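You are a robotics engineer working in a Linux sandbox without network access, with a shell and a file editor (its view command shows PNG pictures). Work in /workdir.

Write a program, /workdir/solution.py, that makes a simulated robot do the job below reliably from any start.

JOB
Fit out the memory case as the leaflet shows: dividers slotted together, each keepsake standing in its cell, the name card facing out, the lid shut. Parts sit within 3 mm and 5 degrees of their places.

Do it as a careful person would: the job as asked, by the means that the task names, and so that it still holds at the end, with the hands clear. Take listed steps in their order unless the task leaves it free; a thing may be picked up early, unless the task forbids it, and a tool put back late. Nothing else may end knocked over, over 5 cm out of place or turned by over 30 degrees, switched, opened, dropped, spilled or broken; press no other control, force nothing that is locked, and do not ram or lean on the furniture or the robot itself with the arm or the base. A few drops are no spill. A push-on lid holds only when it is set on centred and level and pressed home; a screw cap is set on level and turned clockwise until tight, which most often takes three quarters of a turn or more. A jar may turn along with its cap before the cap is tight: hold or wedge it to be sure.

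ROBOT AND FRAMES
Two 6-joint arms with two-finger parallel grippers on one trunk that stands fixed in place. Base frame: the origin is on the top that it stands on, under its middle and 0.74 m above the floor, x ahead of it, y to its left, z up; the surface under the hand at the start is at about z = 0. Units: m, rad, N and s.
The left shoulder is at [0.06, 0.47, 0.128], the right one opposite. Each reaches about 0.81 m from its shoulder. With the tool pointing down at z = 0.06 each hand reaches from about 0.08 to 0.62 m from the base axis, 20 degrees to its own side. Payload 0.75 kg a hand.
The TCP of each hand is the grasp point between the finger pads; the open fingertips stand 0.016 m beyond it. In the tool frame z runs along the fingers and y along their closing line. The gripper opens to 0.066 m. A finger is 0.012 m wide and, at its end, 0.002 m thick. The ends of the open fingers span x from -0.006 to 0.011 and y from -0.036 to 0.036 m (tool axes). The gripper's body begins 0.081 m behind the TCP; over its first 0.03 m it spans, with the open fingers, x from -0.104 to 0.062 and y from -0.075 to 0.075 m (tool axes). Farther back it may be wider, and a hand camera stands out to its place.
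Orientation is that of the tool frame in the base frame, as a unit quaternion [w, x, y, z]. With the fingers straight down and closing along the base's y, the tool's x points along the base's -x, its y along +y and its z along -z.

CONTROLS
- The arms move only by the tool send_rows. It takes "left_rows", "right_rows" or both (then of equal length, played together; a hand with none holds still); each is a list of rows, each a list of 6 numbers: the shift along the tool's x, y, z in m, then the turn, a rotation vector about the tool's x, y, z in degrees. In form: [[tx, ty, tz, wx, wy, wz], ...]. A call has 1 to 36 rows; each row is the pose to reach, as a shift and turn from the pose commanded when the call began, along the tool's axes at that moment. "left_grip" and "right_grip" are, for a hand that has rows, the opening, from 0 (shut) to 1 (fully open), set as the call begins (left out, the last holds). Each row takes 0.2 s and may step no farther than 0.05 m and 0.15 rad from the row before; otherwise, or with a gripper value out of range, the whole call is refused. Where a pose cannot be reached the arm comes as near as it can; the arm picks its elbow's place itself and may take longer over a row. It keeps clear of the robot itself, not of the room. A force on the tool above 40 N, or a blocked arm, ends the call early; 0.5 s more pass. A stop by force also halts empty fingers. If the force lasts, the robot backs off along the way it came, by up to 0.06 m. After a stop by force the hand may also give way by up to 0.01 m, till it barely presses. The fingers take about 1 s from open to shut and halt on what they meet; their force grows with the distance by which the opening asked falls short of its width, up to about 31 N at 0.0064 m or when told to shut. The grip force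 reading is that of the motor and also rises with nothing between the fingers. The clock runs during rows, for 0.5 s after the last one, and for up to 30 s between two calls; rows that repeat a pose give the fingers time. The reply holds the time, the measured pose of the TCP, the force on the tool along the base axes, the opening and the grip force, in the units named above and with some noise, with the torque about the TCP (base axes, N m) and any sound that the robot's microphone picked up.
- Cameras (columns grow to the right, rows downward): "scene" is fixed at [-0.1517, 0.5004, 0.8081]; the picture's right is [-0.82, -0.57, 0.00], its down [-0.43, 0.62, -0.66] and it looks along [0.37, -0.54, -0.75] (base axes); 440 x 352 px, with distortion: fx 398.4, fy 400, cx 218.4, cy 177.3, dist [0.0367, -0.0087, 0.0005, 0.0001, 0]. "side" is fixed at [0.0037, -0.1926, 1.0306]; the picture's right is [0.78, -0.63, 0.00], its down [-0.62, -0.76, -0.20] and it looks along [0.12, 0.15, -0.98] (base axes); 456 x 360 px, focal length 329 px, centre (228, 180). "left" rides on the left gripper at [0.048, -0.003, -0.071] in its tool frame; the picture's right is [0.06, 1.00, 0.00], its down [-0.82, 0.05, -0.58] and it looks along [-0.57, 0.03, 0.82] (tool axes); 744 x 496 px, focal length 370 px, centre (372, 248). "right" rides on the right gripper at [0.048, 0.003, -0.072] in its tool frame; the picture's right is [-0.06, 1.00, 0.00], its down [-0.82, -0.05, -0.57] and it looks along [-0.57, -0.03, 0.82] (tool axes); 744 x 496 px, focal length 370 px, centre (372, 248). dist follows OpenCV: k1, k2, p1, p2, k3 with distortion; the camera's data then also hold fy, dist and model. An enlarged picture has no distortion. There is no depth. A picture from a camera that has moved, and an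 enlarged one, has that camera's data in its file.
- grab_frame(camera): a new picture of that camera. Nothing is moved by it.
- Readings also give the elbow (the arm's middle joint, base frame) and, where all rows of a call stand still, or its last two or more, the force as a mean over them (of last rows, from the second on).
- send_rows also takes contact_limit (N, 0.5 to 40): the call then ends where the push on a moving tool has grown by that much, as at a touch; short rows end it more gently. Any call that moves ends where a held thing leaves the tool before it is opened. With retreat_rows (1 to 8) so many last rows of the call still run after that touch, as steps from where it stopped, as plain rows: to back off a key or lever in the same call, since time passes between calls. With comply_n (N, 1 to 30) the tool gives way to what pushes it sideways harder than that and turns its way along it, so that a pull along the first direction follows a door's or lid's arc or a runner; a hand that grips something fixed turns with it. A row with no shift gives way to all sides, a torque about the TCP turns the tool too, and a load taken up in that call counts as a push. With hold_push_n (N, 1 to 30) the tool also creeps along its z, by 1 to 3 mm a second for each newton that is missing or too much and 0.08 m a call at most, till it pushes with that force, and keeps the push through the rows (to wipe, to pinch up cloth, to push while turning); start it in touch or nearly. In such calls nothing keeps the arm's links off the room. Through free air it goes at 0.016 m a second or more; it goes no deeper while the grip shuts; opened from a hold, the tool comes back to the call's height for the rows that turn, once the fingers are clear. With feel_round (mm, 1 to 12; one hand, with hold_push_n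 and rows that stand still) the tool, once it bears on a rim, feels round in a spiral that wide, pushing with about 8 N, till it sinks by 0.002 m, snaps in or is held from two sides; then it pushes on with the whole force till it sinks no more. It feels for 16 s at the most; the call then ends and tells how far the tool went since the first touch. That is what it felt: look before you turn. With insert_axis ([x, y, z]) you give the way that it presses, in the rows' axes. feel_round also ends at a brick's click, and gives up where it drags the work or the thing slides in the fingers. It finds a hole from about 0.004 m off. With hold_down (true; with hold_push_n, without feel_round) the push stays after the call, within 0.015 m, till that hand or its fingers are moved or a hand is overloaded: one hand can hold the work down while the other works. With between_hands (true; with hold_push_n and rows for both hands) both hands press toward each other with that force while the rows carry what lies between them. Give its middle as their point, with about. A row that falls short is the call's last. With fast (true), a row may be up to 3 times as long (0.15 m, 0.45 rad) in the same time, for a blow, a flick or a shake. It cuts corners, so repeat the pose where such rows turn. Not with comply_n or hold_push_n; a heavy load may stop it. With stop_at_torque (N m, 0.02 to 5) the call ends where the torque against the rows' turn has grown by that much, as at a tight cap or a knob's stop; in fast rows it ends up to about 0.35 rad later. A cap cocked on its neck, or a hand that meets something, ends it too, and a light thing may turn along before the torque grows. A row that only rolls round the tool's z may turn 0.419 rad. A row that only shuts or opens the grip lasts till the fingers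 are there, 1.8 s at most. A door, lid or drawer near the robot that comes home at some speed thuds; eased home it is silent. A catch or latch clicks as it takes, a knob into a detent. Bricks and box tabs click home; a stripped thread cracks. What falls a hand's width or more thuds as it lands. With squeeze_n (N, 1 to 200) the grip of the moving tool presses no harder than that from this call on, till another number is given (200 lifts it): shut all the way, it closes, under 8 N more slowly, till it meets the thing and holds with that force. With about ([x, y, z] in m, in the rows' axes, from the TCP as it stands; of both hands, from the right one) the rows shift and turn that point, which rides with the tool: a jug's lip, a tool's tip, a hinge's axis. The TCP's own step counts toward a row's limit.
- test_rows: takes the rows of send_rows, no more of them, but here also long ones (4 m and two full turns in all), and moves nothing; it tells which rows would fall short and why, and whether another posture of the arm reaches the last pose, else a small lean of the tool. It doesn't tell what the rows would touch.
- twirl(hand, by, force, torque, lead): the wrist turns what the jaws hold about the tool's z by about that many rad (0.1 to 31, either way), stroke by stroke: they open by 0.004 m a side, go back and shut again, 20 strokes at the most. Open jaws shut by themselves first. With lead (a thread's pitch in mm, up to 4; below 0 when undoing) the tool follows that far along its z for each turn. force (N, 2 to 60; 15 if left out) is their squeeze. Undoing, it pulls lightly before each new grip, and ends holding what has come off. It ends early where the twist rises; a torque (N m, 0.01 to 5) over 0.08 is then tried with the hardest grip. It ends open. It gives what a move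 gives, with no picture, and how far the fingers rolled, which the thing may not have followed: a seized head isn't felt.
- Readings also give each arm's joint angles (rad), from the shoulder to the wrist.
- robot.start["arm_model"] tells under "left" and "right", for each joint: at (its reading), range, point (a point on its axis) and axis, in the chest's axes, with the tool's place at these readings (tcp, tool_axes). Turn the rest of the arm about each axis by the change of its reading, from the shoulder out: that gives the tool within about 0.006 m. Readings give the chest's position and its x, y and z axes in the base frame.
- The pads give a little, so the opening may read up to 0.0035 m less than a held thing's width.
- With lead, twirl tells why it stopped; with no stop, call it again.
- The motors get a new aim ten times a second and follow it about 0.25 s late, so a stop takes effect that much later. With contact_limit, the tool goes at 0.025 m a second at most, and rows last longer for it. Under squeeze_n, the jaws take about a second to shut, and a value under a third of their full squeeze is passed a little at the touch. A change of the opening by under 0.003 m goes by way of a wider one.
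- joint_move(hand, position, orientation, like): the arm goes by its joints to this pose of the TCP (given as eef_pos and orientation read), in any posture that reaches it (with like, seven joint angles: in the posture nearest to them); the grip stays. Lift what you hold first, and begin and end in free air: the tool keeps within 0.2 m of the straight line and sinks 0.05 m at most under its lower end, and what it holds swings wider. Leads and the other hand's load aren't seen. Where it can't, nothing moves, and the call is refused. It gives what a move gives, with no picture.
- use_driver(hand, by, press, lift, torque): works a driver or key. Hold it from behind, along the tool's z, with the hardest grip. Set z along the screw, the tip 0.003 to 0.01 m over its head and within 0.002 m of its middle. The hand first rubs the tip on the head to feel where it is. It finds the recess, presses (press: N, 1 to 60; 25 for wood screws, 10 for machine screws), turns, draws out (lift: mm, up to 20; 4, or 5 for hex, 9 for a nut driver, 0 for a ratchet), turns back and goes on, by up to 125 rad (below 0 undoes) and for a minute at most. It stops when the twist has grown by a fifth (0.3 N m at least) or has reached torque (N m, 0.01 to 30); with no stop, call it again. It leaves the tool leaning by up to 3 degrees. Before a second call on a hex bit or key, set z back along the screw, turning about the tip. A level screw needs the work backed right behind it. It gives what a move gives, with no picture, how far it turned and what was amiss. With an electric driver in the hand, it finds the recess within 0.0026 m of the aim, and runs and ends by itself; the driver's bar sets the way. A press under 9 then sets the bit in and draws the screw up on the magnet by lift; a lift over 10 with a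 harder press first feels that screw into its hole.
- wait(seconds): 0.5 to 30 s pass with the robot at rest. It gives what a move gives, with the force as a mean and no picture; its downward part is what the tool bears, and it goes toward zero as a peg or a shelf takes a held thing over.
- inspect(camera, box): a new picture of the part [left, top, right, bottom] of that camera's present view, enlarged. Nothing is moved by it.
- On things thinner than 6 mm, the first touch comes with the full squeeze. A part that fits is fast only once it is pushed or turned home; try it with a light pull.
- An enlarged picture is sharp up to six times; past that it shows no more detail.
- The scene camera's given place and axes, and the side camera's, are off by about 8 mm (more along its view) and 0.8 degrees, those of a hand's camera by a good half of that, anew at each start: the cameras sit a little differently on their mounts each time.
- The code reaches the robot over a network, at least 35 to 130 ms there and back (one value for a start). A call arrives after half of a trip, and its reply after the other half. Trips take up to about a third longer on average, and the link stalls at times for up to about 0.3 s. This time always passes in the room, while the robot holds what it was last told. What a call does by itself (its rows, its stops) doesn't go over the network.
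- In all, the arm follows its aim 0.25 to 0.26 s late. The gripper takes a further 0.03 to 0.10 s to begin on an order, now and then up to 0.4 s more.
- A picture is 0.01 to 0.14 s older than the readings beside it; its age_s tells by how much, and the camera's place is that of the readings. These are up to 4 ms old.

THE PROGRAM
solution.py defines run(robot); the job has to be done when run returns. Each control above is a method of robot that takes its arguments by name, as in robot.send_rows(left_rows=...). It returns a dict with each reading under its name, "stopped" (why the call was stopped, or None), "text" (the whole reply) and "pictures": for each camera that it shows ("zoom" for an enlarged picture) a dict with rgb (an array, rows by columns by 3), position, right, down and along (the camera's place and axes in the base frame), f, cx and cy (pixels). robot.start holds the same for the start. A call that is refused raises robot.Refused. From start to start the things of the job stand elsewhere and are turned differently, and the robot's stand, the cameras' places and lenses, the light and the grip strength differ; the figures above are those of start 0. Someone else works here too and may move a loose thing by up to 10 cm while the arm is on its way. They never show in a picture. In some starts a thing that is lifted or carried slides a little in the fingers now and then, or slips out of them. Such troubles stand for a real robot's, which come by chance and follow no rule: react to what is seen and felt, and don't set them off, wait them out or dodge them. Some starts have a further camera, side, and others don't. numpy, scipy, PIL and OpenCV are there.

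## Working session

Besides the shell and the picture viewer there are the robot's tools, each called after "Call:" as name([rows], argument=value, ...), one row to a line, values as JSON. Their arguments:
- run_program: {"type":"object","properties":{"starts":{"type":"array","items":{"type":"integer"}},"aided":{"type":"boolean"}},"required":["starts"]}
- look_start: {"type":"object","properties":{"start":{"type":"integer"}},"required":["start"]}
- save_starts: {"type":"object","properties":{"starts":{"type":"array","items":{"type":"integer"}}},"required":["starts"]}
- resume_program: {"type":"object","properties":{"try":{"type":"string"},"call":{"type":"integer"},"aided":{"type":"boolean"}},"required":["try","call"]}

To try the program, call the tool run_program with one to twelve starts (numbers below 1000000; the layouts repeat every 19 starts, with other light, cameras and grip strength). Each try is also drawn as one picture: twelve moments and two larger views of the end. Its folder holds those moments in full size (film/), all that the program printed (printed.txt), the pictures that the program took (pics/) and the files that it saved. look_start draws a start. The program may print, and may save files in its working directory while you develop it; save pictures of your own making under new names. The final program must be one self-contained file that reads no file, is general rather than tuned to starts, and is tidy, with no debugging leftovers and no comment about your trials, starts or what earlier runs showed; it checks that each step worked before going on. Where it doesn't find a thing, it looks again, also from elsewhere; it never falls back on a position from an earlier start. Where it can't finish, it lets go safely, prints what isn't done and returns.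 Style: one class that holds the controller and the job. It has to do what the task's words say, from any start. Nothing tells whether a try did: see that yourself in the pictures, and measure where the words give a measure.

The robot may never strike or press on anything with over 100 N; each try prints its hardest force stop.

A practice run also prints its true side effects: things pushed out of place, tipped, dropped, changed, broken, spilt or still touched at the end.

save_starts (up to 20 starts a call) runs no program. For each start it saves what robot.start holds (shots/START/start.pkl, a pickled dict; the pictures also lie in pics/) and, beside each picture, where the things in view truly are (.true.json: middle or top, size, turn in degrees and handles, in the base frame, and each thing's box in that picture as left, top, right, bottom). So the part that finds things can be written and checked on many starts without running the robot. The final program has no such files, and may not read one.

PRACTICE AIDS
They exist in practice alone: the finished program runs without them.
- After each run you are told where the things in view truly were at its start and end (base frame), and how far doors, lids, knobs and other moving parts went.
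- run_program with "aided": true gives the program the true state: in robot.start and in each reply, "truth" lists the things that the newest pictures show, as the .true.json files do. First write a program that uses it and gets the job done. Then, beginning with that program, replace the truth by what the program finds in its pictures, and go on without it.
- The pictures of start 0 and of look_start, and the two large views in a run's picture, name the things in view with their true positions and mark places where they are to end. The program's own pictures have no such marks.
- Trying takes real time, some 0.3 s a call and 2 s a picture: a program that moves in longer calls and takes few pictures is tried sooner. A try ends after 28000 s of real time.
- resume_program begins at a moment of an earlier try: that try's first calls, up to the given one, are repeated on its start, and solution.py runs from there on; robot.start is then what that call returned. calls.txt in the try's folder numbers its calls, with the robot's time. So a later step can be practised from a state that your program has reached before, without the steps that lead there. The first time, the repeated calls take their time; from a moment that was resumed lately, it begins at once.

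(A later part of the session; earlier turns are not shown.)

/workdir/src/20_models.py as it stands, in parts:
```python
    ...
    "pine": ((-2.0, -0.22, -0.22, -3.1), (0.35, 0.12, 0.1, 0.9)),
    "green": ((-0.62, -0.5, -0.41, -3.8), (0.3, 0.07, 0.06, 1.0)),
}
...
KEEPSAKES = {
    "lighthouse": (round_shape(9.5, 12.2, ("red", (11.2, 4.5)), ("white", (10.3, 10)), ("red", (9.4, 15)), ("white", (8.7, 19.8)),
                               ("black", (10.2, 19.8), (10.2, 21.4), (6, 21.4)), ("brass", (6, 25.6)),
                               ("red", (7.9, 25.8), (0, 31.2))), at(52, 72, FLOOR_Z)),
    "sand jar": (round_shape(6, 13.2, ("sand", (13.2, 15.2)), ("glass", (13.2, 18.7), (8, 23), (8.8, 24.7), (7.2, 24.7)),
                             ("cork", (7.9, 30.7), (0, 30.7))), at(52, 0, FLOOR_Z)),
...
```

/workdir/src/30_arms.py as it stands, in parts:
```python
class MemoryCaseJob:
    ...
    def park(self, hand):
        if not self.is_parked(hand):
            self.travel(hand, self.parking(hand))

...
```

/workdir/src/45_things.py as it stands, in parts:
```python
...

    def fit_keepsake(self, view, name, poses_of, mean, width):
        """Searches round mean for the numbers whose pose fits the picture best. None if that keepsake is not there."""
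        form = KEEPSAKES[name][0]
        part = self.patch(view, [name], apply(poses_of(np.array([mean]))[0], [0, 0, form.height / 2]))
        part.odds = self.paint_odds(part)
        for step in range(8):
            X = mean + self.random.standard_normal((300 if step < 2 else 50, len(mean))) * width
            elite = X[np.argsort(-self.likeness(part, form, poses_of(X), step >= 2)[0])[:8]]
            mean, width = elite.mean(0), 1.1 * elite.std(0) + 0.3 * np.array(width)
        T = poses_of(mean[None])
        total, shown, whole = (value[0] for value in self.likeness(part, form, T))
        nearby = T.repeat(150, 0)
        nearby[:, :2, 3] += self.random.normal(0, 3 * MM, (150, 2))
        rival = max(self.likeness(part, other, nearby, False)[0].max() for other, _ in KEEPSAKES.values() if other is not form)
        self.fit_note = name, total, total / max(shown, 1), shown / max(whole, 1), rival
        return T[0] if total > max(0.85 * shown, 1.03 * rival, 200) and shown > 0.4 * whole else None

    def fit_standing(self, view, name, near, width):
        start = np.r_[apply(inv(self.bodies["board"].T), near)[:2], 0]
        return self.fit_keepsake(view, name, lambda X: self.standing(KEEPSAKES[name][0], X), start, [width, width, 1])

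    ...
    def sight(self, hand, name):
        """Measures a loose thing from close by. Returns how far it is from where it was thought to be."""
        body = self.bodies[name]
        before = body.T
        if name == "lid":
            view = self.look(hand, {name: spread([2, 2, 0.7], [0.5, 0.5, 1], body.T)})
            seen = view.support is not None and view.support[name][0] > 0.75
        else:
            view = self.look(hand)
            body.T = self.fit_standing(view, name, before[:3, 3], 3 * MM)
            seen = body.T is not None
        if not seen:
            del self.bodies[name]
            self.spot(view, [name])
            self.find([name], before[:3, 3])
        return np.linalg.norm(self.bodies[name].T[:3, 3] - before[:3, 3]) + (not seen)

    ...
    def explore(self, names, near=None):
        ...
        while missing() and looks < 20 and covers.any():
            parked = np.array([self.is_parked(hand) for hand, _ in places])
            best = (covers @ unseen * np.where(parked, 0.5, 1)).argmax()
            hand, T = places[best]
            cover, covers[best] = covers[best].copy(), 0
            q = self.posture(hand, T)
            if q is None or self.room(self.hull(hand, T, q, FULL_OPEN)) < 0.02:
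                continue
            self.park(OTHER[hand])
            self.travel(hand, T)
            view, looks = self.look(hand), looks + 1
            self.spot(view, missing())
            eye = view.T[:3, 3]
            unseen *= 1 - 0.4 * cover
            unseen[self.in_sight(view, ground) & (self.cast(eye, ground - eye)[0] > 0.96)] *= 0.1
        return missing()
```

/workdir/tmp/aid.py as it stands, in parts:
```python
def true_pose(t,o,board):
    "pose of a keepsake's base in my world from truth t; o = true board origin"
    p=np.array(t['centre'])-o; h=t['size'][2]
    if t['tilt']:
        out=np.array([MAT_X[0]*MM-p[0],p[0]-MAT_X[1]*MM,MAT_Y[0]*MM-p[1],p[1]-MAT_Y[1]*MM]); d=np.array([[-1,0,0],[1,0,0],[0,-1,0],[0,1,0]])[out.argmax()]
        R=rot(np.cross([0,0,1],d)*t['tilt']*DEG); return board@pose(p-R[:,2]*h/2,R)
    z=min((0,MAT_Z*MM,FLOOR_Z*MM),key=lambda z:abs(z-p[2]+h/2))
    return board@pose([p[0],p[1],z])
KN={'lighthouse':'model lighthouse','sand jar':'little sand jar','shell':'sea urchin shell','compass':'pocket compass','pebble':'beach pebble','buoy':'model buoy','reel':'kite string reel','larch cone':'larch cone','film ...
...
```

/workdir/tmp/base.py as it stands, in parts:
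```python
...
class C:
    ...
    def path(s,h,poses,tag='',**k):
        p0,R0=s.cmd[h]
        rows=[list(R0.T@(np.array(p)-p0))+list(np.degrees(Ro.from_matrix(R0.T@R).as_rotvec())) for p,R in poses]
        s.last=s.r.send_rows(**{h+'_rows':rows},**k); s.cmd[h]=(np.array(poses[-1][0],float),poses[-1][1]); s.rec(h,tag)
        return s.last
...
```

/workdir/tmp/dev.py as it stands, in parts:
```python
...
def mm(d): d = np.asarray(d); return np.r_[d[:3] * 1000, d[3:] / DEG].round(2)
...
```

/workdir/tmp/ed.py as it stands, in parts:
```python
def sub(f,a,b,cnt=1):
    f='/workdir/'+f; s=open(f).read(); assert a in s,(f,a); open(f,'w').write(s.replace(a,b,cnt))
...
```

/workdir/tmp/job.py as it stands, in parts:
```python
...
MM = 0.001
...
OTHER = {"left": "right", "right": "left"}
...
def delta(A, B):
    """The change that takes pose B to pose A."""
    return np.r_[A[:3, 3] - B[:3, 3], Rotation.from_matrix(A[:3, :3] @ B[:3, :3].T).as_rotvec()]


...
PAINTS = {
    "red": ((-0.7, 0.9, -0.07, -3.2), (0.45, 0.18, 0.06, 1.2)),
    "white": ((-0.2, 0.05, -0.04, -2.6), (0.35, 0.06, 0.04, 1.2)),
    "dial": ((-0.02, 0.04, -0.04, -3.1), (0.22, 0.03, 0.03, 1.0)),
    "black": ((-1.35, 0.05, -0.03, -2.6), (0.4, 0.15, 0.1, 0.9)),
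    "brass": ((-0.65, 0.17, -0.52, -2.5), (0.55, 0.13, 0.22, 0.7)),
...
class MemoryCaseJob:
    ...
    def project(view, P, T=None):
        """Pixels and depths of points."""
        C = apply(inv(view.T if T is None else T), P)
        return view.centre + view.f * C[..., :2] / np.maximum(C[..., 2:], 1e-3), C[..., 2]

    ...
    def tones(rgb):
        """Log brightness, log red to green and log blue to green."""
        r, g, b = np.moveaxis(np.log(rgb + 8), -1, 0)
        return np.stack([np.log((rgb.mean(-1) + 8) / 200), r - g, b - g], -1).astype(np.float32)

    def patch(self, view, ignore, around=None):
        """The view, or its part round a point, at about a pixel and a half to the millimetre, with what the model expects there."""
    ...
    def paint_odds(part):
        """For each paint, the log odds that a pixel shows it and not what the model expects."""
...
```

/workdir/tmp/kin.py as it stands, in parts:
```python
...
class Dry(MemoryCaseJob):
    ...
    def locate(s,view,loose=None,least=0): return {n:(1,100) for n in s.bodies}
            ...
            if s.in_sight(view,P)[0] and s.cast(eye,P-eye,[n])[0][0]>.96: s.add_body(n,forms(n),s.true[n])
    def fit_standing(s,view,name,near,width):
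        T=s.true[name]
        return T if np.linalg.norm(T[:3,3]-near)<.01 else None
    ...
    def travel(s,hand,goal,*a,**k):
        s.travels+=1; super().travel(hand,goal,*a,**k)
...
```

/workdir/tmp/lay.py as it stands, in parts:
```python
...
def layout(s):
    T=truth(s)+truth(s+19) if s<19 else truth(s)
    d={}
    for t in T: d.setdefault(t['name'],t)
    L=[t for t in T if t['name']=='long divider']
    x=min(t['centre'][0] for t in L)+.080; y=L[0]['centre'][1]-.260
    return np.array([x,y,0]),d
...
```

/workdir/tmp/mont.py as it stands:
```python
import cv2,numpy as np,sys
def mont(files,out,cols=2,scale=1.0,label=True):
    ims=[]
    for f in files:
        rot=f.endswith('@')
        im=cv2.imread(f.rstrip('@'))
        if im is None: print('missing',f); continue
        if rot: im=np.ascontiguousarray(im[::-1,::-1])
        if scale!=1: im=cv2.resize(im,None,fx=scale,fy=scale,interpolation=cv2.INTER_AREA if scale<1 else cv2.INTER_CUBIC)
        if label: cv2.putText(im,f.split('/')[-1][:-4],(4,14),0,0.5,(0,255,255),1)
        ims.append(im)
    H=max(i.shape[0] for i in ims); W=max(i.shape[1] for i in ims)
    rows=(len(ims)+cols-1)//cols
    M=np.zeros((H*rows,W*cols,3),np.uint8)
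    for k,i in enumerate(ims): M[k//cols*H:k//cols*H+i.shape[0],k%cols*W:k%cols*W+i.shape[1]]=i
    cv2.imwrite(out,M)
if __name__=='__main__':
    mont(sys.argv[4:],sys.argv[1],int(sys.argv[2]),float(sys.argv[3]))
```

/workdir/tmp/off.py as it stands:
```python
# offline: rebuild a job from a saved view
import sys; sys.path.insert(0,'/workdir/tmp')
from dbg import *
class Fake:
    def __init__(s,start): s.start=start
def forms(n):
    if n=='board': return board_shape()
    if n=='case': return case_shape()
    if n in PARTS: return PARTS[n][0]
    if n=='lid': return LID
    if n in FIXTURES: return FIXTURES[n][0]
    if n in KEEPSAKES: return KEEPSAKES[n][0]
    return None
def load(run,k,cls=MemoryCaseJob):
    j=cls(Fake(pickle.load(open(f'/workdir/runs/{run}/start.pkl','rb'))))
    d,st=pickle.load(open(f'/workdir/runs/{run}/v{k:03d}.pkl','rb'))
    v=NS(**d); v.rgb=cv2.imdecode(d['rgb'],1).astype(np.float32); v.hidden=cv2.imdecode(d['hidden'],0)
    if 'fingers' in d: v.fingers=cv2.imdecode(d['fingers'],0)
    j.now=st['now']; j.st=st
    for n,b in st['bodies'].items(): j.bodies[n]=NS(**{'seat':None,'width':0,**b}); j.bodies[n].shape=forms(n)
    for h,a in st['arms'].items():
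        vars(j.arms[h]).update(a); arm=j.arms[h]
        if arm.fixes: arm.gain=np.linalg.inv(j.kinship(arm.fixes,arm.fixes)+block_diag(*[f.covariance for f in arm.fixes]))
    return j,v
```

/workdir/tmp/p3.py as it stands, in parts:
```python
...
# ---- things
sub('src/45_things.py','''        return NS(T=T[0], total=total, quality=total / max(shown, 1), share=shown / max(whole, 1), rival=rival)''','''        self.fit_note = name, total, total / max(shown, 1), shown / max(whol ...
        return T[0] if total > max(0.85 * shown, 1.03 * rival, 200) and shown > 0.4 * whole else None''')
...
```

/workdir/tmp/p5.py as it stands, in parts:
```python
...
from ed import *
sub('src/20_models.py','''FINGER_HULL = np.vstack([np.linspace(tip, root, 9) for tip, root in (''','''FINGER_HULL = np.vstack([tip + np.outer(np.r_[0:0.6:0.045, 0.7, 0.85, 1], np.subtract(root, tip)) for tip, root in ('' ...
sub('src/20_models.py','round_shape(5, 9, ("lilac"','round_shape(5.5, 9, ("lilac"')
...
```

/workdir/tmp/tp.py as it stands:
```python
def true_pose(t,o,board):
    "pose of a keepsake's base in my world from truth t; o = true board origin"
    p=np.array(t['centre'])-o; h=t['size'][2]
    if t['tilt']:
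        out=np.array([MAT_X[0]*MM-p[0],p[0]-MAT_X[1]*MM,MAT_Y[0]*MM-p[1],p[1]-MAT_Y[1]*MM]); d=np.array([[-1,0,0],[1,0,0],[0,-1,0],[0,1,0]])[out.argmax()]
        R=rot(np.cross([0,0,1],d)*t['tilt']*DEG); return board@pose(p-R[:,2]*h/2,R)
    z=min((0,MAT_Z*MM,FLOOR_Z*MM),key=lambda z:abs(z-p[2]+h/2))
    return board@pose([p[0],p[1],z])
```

```bash
cd /workdir && grep -n "film tub\|sight\|spot" runs/016_start3/printed.txt | cut -c1-200 | tail -32; python3 tmp/mont.py tmp/a.png 2 0.9 runs/016_start3/v003.jpg runs/016_start3/v093.jpg
```

```text
71:   sight v54 moved 0.1 [1647.72, 2.74, 1.0, 456.82] ([-0.2, -0.3, 0.0], 'tilt', 0) 
75:   sight v56 moved 1.3 [1201.31, 1.99, 1.0, -71.32] ([-0.5, 0.2, 0.0], 'tilt', 0) 
78:   sight v57 moved 0.4 [2033.13, 2.83, 1.0, 704.88] ([-0.2, -0.3, 0.0], 'tilt', 0) 
79:   sight v58 moved 0.1 [1991.52, 2.82, 1.0, 687.87] ([-0.2, -0.3, 0.0], 'tilt', 0) 
83:   sight v60 moved 0.6 [2215.97, 2.89, 1.0, 662.12] ([0.5, -0.3, 0.0], 'tilt', 0) 
85:   sight v61 moved 0.1 [2286.43, 2.85, 1.0, 677.3] ([0.4, -0.2, 0.0], 'tilt', 0) 
86:   sight v62 moved 0.1 [2237.8, 2.85, 1.0, 630.63] ([0.3, -0.2, 0.0], 'tilt', 0) 
90:   sight v64 moved 1.5 [2286.31, 2.82, 1.0, 320.27] ([-0.2, -0.0, 0.0], 'tilt', 0) 
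92:   sight v65 moved 0.2 [2249.57, 2.81, 1.0, 282.17] ([-0.2, -0.2, 0.0], 'tilt', 0) 
93:   sight v66 moved 0.1 [2185.45, 2.77, 1.0, 245.78] ([-0.3, -0.2, 0.0], 'tilt', 0) 
98:   sight v68 moved 0.4 [2271.41, 2.8, 1.0, 310.05] ([0.4, 0.6, 0.0], 'tilt', 0) 
101:   sight v69 moved 0.1 [1605.54, 1.72, 1.0, 208.49] ([-0.1, 0.5, -0.3], 'tilt', 17) 
102:   sight v70 moved 0.0 [1598.33, 1.72, 1.0, 243.21] ([-0.1, 0.6, -0.3], 'tilt', 17) 
106:   sight v72 moved 1.5 [1562.17, 1.67, 1.0, -394.29] ([-0.3, 0.4, 0.0], 'tilt', 0) 
109:   sight v73 moved 0.9 [1773.36, 2.13, 1.0, -907.04] ([-0.7, -0.6, 0.0], 'tilt', 0) 
110:   sight v74 moved 0.2 [1585.52, 1.94, 1.0, -861.95] ([-0.5, -0.4, 0.0], 'tilt', 0) 
114:   sight v76 moved 0.9 [2336.24, 2.81, 1.0, 644.49] ([-0.6, -0.7, 0.0], 'tilt', 0) 
117:   sight v77 moved 0.1 [1763.69, 2.63, 1.0, 130.5] ([0.0, -0.1, 0.0], 'tilt', 0) 
118:   sight v78 moved 0.0 [1738.59, 2.64, 1.0, 113.31] ([-0.0, -0.1, 0.0], 'tilt', 0) 
122:   sight v80 moved 0.6 [1560.57, 2.31, 1.0, 98.98] ([-0.2, -0.4, 0.0], 'tilt', 0) 
125:   sight v81 moved 0.9 [2250.65, 2.63, 1.0, 148.92] ([-0.1, 0.0, 0.0], 'tilt', 0) 
126:   sight v82 moved 0.1 [2247.0, 2.65, 1.0, 151.98] ([-0.2, -0.0, 0.0], 'tilt', 0) 
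131:   sight v84 moved 2.2 [2106.32, 2.48, 1.0, 100.68] ([-0.2, 0.5, 0.0], 'tilt', 0) 
133:   sight v85 moved 0.2 [2120.64, 2.53, 1.0, 113.33] ([-0.4, 0.6, 0.0], 'tilt', 0) 
134:   sight v86 moved 0.1 [2117.25, 2.52, 1.0, 124.84] ([-0.4, 0.6, 0.0], 'tilt', 0) 
138:   sight v88 moved 0.6 [2126.13, 2.53, 1.0, 116.72] ([-0.1, 0.0, 0.0], 'tilt', 0) 
141:   sight v89 moved 0.4 [1164.45, 1.95, 1.0, 158.15] ([-0.2, 0.6, 0.0], 'tilt', 0) UNLOCATED
142:   sight v90 moved 0.7 [1145.57, 1.93, 1.0, 138.76] ([0.4, 0.8, 0.0], 'tilt', 0) 
146:   sight v92 moved 1.0 [1309.81, 2.18, 1.0, 224.34] ([-0.2, 0.4, 0.0], 'tilt', 0) 
148:film tub call 379 t 558.2
149:   spot v93 right  []
153:Stopped: the right hand has no clear way. Not done: film tub, name card, lid.
```

View /workdir/tmp/a.png

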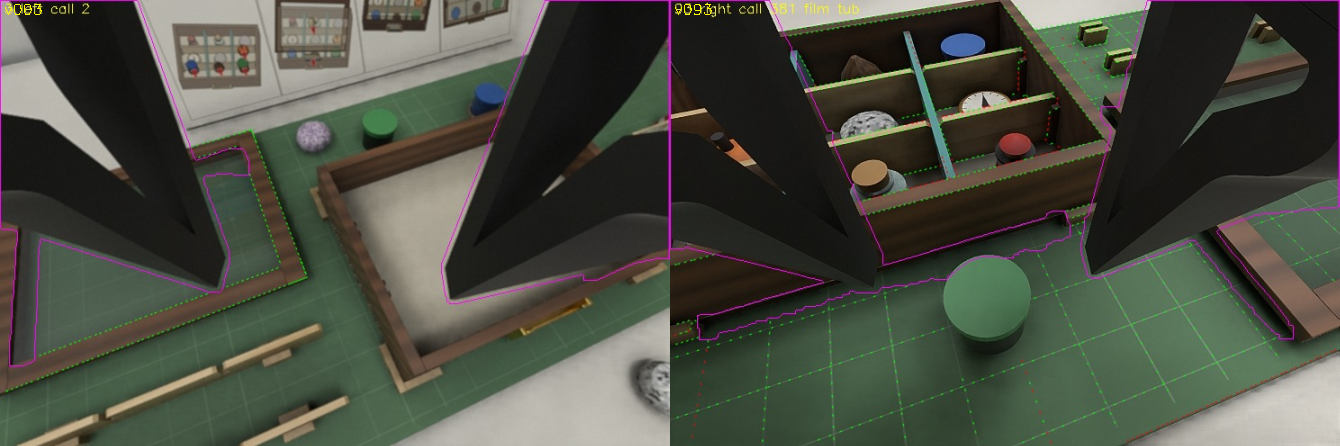

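```bash
cd /workdir && export OMP_NUM_THREADS=1 OPENBLAS_NUM_THREADS=1 && cat > tmp/t21.py <<'E'
import sys; sys.path.insert(0,'/workdir/tmp')
from off import *
j,v=load('016_start3',93); n='film tub'
v.support=j.locate(v); print(v.support, j.arms['right'].tint, j.arms['left'].tint)
T=j.fit_standing(v,n,j.bodies[n].T[:3,3],3*MM); print(T,j.fit_note)
part=j.patch(v,[n],j.bodies[n].T[:3,3]+[0,0,.015]); part.odds=j.paint_odds(part)
for z,dx in ((.029,0),):
    uv=j.project(part,j.bodies[n].T[:3,3]+[dx,0,z])[0].astype(int); print(part.tones[uv[1]-8:uv[1]+9:4,uv[0]-8:uv[0]+9:4].reshape(-1,4), part.expected[uv[1],uv[0]])
K=list(PAINTS)
ims=[np.clip((part.odds[K.index(k)]+3)/6*255,0,255).astype(np.uint8) for k in ('green','pine')]+[np.clip((part.tones[...,i]+o)*s,0,255).astype(np.uint8) for i,o,s in ((0,2.5,100),(1,.8,200),(2,.8,200),(3,5,80))]
cv2.imwrite('tmp/a.png',cv2.resize(np.hstack([i[::-1,::-1] for i in ims]),None,fx=1.4,fy=1.4))
E
python3 tmp/t21.py; ls tmp/t1[4-8].py tmp/ds.py; cat tmp/ds.py; cat tmp/t16.py
```

```text
{'board': (np.float64(0.6853146853146853), np.int64(98)), 'case': (np.float64(0.8816326530612245), np.int64(216)), 'far long divider': (np.float64(0.7777777777777778), np.int64(77)), 'near long divider': (np.float64(0.9634146341463414), np.int64(79)), 'left short divider': (np.float64(0.5428571428571428), np.int64(19)), 'right short divider': (np.float64(0.875), np.int64(7)), 'name card': (np.float64(0.0), np.int64(0))} [-0.087 -0.015 -0.011] [-0.193  0.005 -0.   ]
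None ('film tub', np.float64(221.47205595477143), np.float64(0.24086457240500078), np.float64(1.0), np.float64(-1011.4271647840587))
[[-0.647 -0.372 -0.304 -4.352]
 [-0.619 -0.355 -0.292 -4.396]
 [-0.591 -0.347 -0.29  -4.38 ]
 [-0.564 -0.339 -0.279 -4.448]
 [-0.556 -0.348 -0.281 -4.468]
 [-0.604 -0.365 -0.299 -4.396]
 [-0.595 -0.36  -0.295 -4.409]
 [-0.569 -0.36  -0.29  -4.432]
 [-0.548 -0.348 -0.288 -4.463]
 [-0.522 -0.334 -0.276 -4.452]
 [-0.573 -0.368 -0.3   -4.442]
 [-0.554 -0.359 -0.292 -4.432]
 [-0.55  -0.364 -0.293 -4.402]
 [-0.533 -0.353 -0.286 -4.452]
 [-0.511 -0.349 -0.285 -4.452]
 [-0.565 -0.366 -0.302 -4.463]
 [-0.548 -0.368 -0.304 -4.469]
 [-0.535 -0.359 -0.298 -4.407]
 [-0.52  -0.353 -0.291 -4.435]
 [-0.514 -0.35  -0.287 -4.422]
 [-0.543 -0.37  -0.302 -4.412]
 [-0.544 -0.379 -0.308 -4.443]
 [-0.524 -0.373 -0.302 -4.443]
 [-0.519 -0.366 -0.301 -4.443]
 [-0.513 -0.358 -0.291 -4.347]] [-0.69 -0.24 -0.24]
tmp/ds.py
tmp/t14.py
tmp/t15.py
tmp/t16.py
tmp/t17.py
tmp/t18.py
# dataset of located views with true keepsake poses -> tmp/ds_*.pkl
import sys; sys.path.insert(0,'/workdir/tmp')
from off import *; from lay import layout,KN
exec(open('/workdir/tmp/tp.py').read())
import os
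def pack(j,v,truth,tag):
    v.rgb=v.rgb.astype(np.uint8); v.samples=None
    return dict(tag=tag,view=v,bodies={n:b.T for n,b in j.bodies.items()},truth=truth)
def from_shot(s):
    j=MemoryCaseJob(Fake(pickle.load(open(f'/workdir/shots/{s}/start.pkl','rb')))); o,d=layout(s%19); B=pose(o)
    j.add_body('board',board_shape(),B); j.add_body('case',case_shape(),B,doubt=j.case_play()); j.add_body('leaflet',LEAFLET[0],B@LEAFLET[1],sure=False)
    for n,(f,st,seat) in PARTS.items(): j.add_body(n,f,B@st)
    t=d['glazed lid']; j.add_body('lid',LID,pose([*t['centre'][:2],.006],rot([0,0,(t['yaw']+90)*DEG])),sure=False)
    out=[]
    for h in HANDS:
        pic=j.robot.start['pictures'][h]; j.calibrate(h,j.make_view(h,pic)); v=j.hand_view(h,pic)
        if j.locate(v) is not None: out.append(pack(j,v,{k:true_pose(d[n],o,B) for n,k in KN.items()},(f's{s}',h,0)))
    return out
def from_run(run):
    out=[]; s=int(run.split('start')[1]); o,d=layout(s%19)
    for f in sorted(glob.glob(f'/workdir/runs/{run}/v*.pkl')):
        k=int(f[-7:-4]); j,v=load(run,k)
        if 'board' not in j.bodies or v.f>400 or v.call==0 or j.st.get('stage') in PARTS and k%4: continue
        for n in PARTS:
            if np.linalg.norm(j.bodies[n].T[:2,3]-j.bodies['case'].T[:2,3])<.06: j.bodies[n].sure=False
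        if j.locate(v) is None: continue
        held=[a.held for a in j.arms.values()]
        tr={k_:true_pose(j.st['truth'][n],o,j.bodies['board'].T) for n,k_ in KN.items() if n in j.st['fresh'] and k_ not in held}
        v.held={n:v.T@inv(j.arms[v.camera].mount)@j.bodies[n].grasp for n in held if n in KEEPSAKES and j.arms[v.camera].held==n}
        out.append(pack(j,v,tr,(run,v.camera,k)))
    return out
def unpack(e):
    j=MemoryCaseJob(Fake(START)); v=NS(**vars(e['view'])); v.rgb=v.rgb.astype(np.float32)
    for n,T in e['bodies'].items():
        if n not in KEEPSAKES: j.add_body(n,FORMS[n],T)
    for n,T in e['truth'].items(): j.add_body(n,KEEPSAKES[n][0],T,sure=False)
    return j,v
START=pickle.load(open('/workdir/shots/0/start.pkl','rb')); FORMS={n:forms(n) for n in ['board','case','lid','leaflet',*PARTS]}
def dataset(): return [e for f in sorted(glob.glob('/workdir/tmp/ds_*.pkl')) for e in pickle.load(open(f,'rb'))]
if __name__=='__main__':
    for a in sys.argv[1:]:
        D=sum([from_shot(s) for s in range(38)],[]) if a=='shots' else from_run(a)
        print(a,len(D)); pickle.dump(D,open(f'/workdir/tmp/ds_{a}.pkl','wb'))
from ds import *
D=dataset(); R=sum([pickle.load(open(f'/workdir/tmp/det{p}.pkl','rb')) for p in (0,1)],[]); ims=[]
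for a in sys.argv[1:]:
    i,n=a.split(':'); i=int(i); n=[k for k in KEEPSAKES if n in k][0]
    j,v=unpack(D[i]); r=[r for r in R if r[0]==i and r[2]==n][0]; im=v.rgb[...,::-1].astype(np.uint8).copy(); f=KEEPSAKES[n][0]
    for T,c in ((r[5],(0,255,0)),(r[6] and r[6].T,(0,0,255))):
        if T is not None: cv2.polylines(im,[cv2.convexHull(j.project(v,apply(T,f.fine.points))[0].astype(np.int32))],True,c,2)
    im=np.ascontiguousarray(im[::-1,::-1]); cv2.putText(im,f'{a} {D[i]["tag"]} q{r[6].quality if r[6] else 0:.1f} t{r[6].total if r[6] else 0:.0f}',(4,22),0,.7,(0,255,255),2); ims.append(im)
sheet(ims,'/workdir/tmp/a.png',4,.55)
```

View /workdir/tmp/a.png

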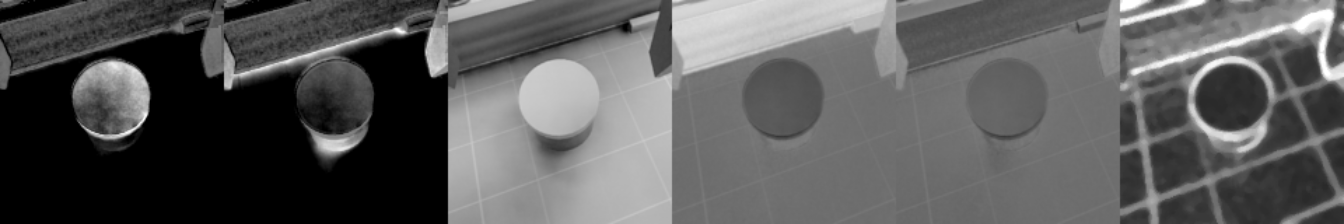

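```bash
cd /workdir && export OMP_NUM_THREADS=1 OPENBLAS_NUM_THREADS=1 && cat > tmp/p2.py <<'E'
import sys; sys.path.insert(0,'/workdir/tmp')
from ed import *
f='src/45_things.py'
sub(f,'def fit_keepsake(self, view, name, poses_of, mean, width):','def fit_keepsake(self, view, name, poses_of, mean, width, least):')
sub(f,'return T[0] if total > max(0.85 * shown, 1.03 * rival, 200) and shown > 0.4 * whole else None','return T[0] if total > max(least * max(shown, 240), 1.03 * rival) and shown > 0.4 * whole else None')
sub(f,'def fit_standing(self, view, name, near, width):','def fit_standing(self, view, name, near, width, least=0.85):')
sub(f,'start, [width, width, 1])','start, [width, width, 1], least)')
sub(f,'body.T = self.fit_standing(view, name, before[:3, 3], 3 * MM)','body.T = self.fit_standing(view, name, before[:3, 3], 3 * MM, least=0.2)')
sub(f,'''            self.park(OTHER[hand])
            self.travel(hand, T)
''','''            try:
                self.park(OTHER[hand])
                self.travel(hand, T)
            except Trouble:
                continue
''')
sub('src/20_models.py','"green": ((-0.62, -0.5, -0.41, -3.8), (0.3, 0.07, 0.06, 1.0)),','"green": ((-0.62, -0.47, -0.38, -4.0), (0.28, 0.085, 0.07, 0.9)),')
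sub('tmp/kin.py','def fit_standing(s,view,name,near,width):','def fit_standing(s,view,name,near,width,least=0):')
E
python3 tmp/p2.py; python3 build.py tmp/dev.py tmp/aid.py tmp/e7.py; python3 tmp/t21.py | sed -n 2p
cat > tmp/t22.py <<'E'
# quality of close keepsake fits over saved aided runs
import sys; sys.path.insert(0,'/workdir/tmp')
from off import *; from lay import layout,KN
exec(open('/workdir/tmp/tp.py').read())
out=[]
for run in sys.argv[2:]:
    s=int(run.split('start')[1]); o,d=layout(s%19)
    for f in sorted(glob.glob(f'/workdir/runs/{run}/v*.pkl')):
        k=int(f[-7:-4]); j,v=load(run,k); n=j.st.get('stage')
        if n not in KEEPSAKES or any(a.held for a in j.arms.values()) or v.call==0: continue
        tn=[a for a in KN if KN[a]==n][0]
        if tn not in j.st['fresh']: continue
        ok=j.locate(v) is not None; T=true_pose(j.st['truth'][tn],o,j.bodies['board'].T)
        if np.linalg.norm(T[:3,3]-v.T[:3,3])>.2: continue
        F=j.fit_standing(v,n,T[:3,3],3*MM,-9); print(run,k,n,ok,np.round(j.fit_note[1:],2),None if F is None else mm(delta(T,F))[:3],flush=True)
E
nohup python3 tmp/t22.py x 015_start0 015_start6 016_start2 016_start3 016_start11 016_start18 > tmp/t22.txt 2>&1 &
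```

```text
[[ 1.     0.     0.     0.439]
```

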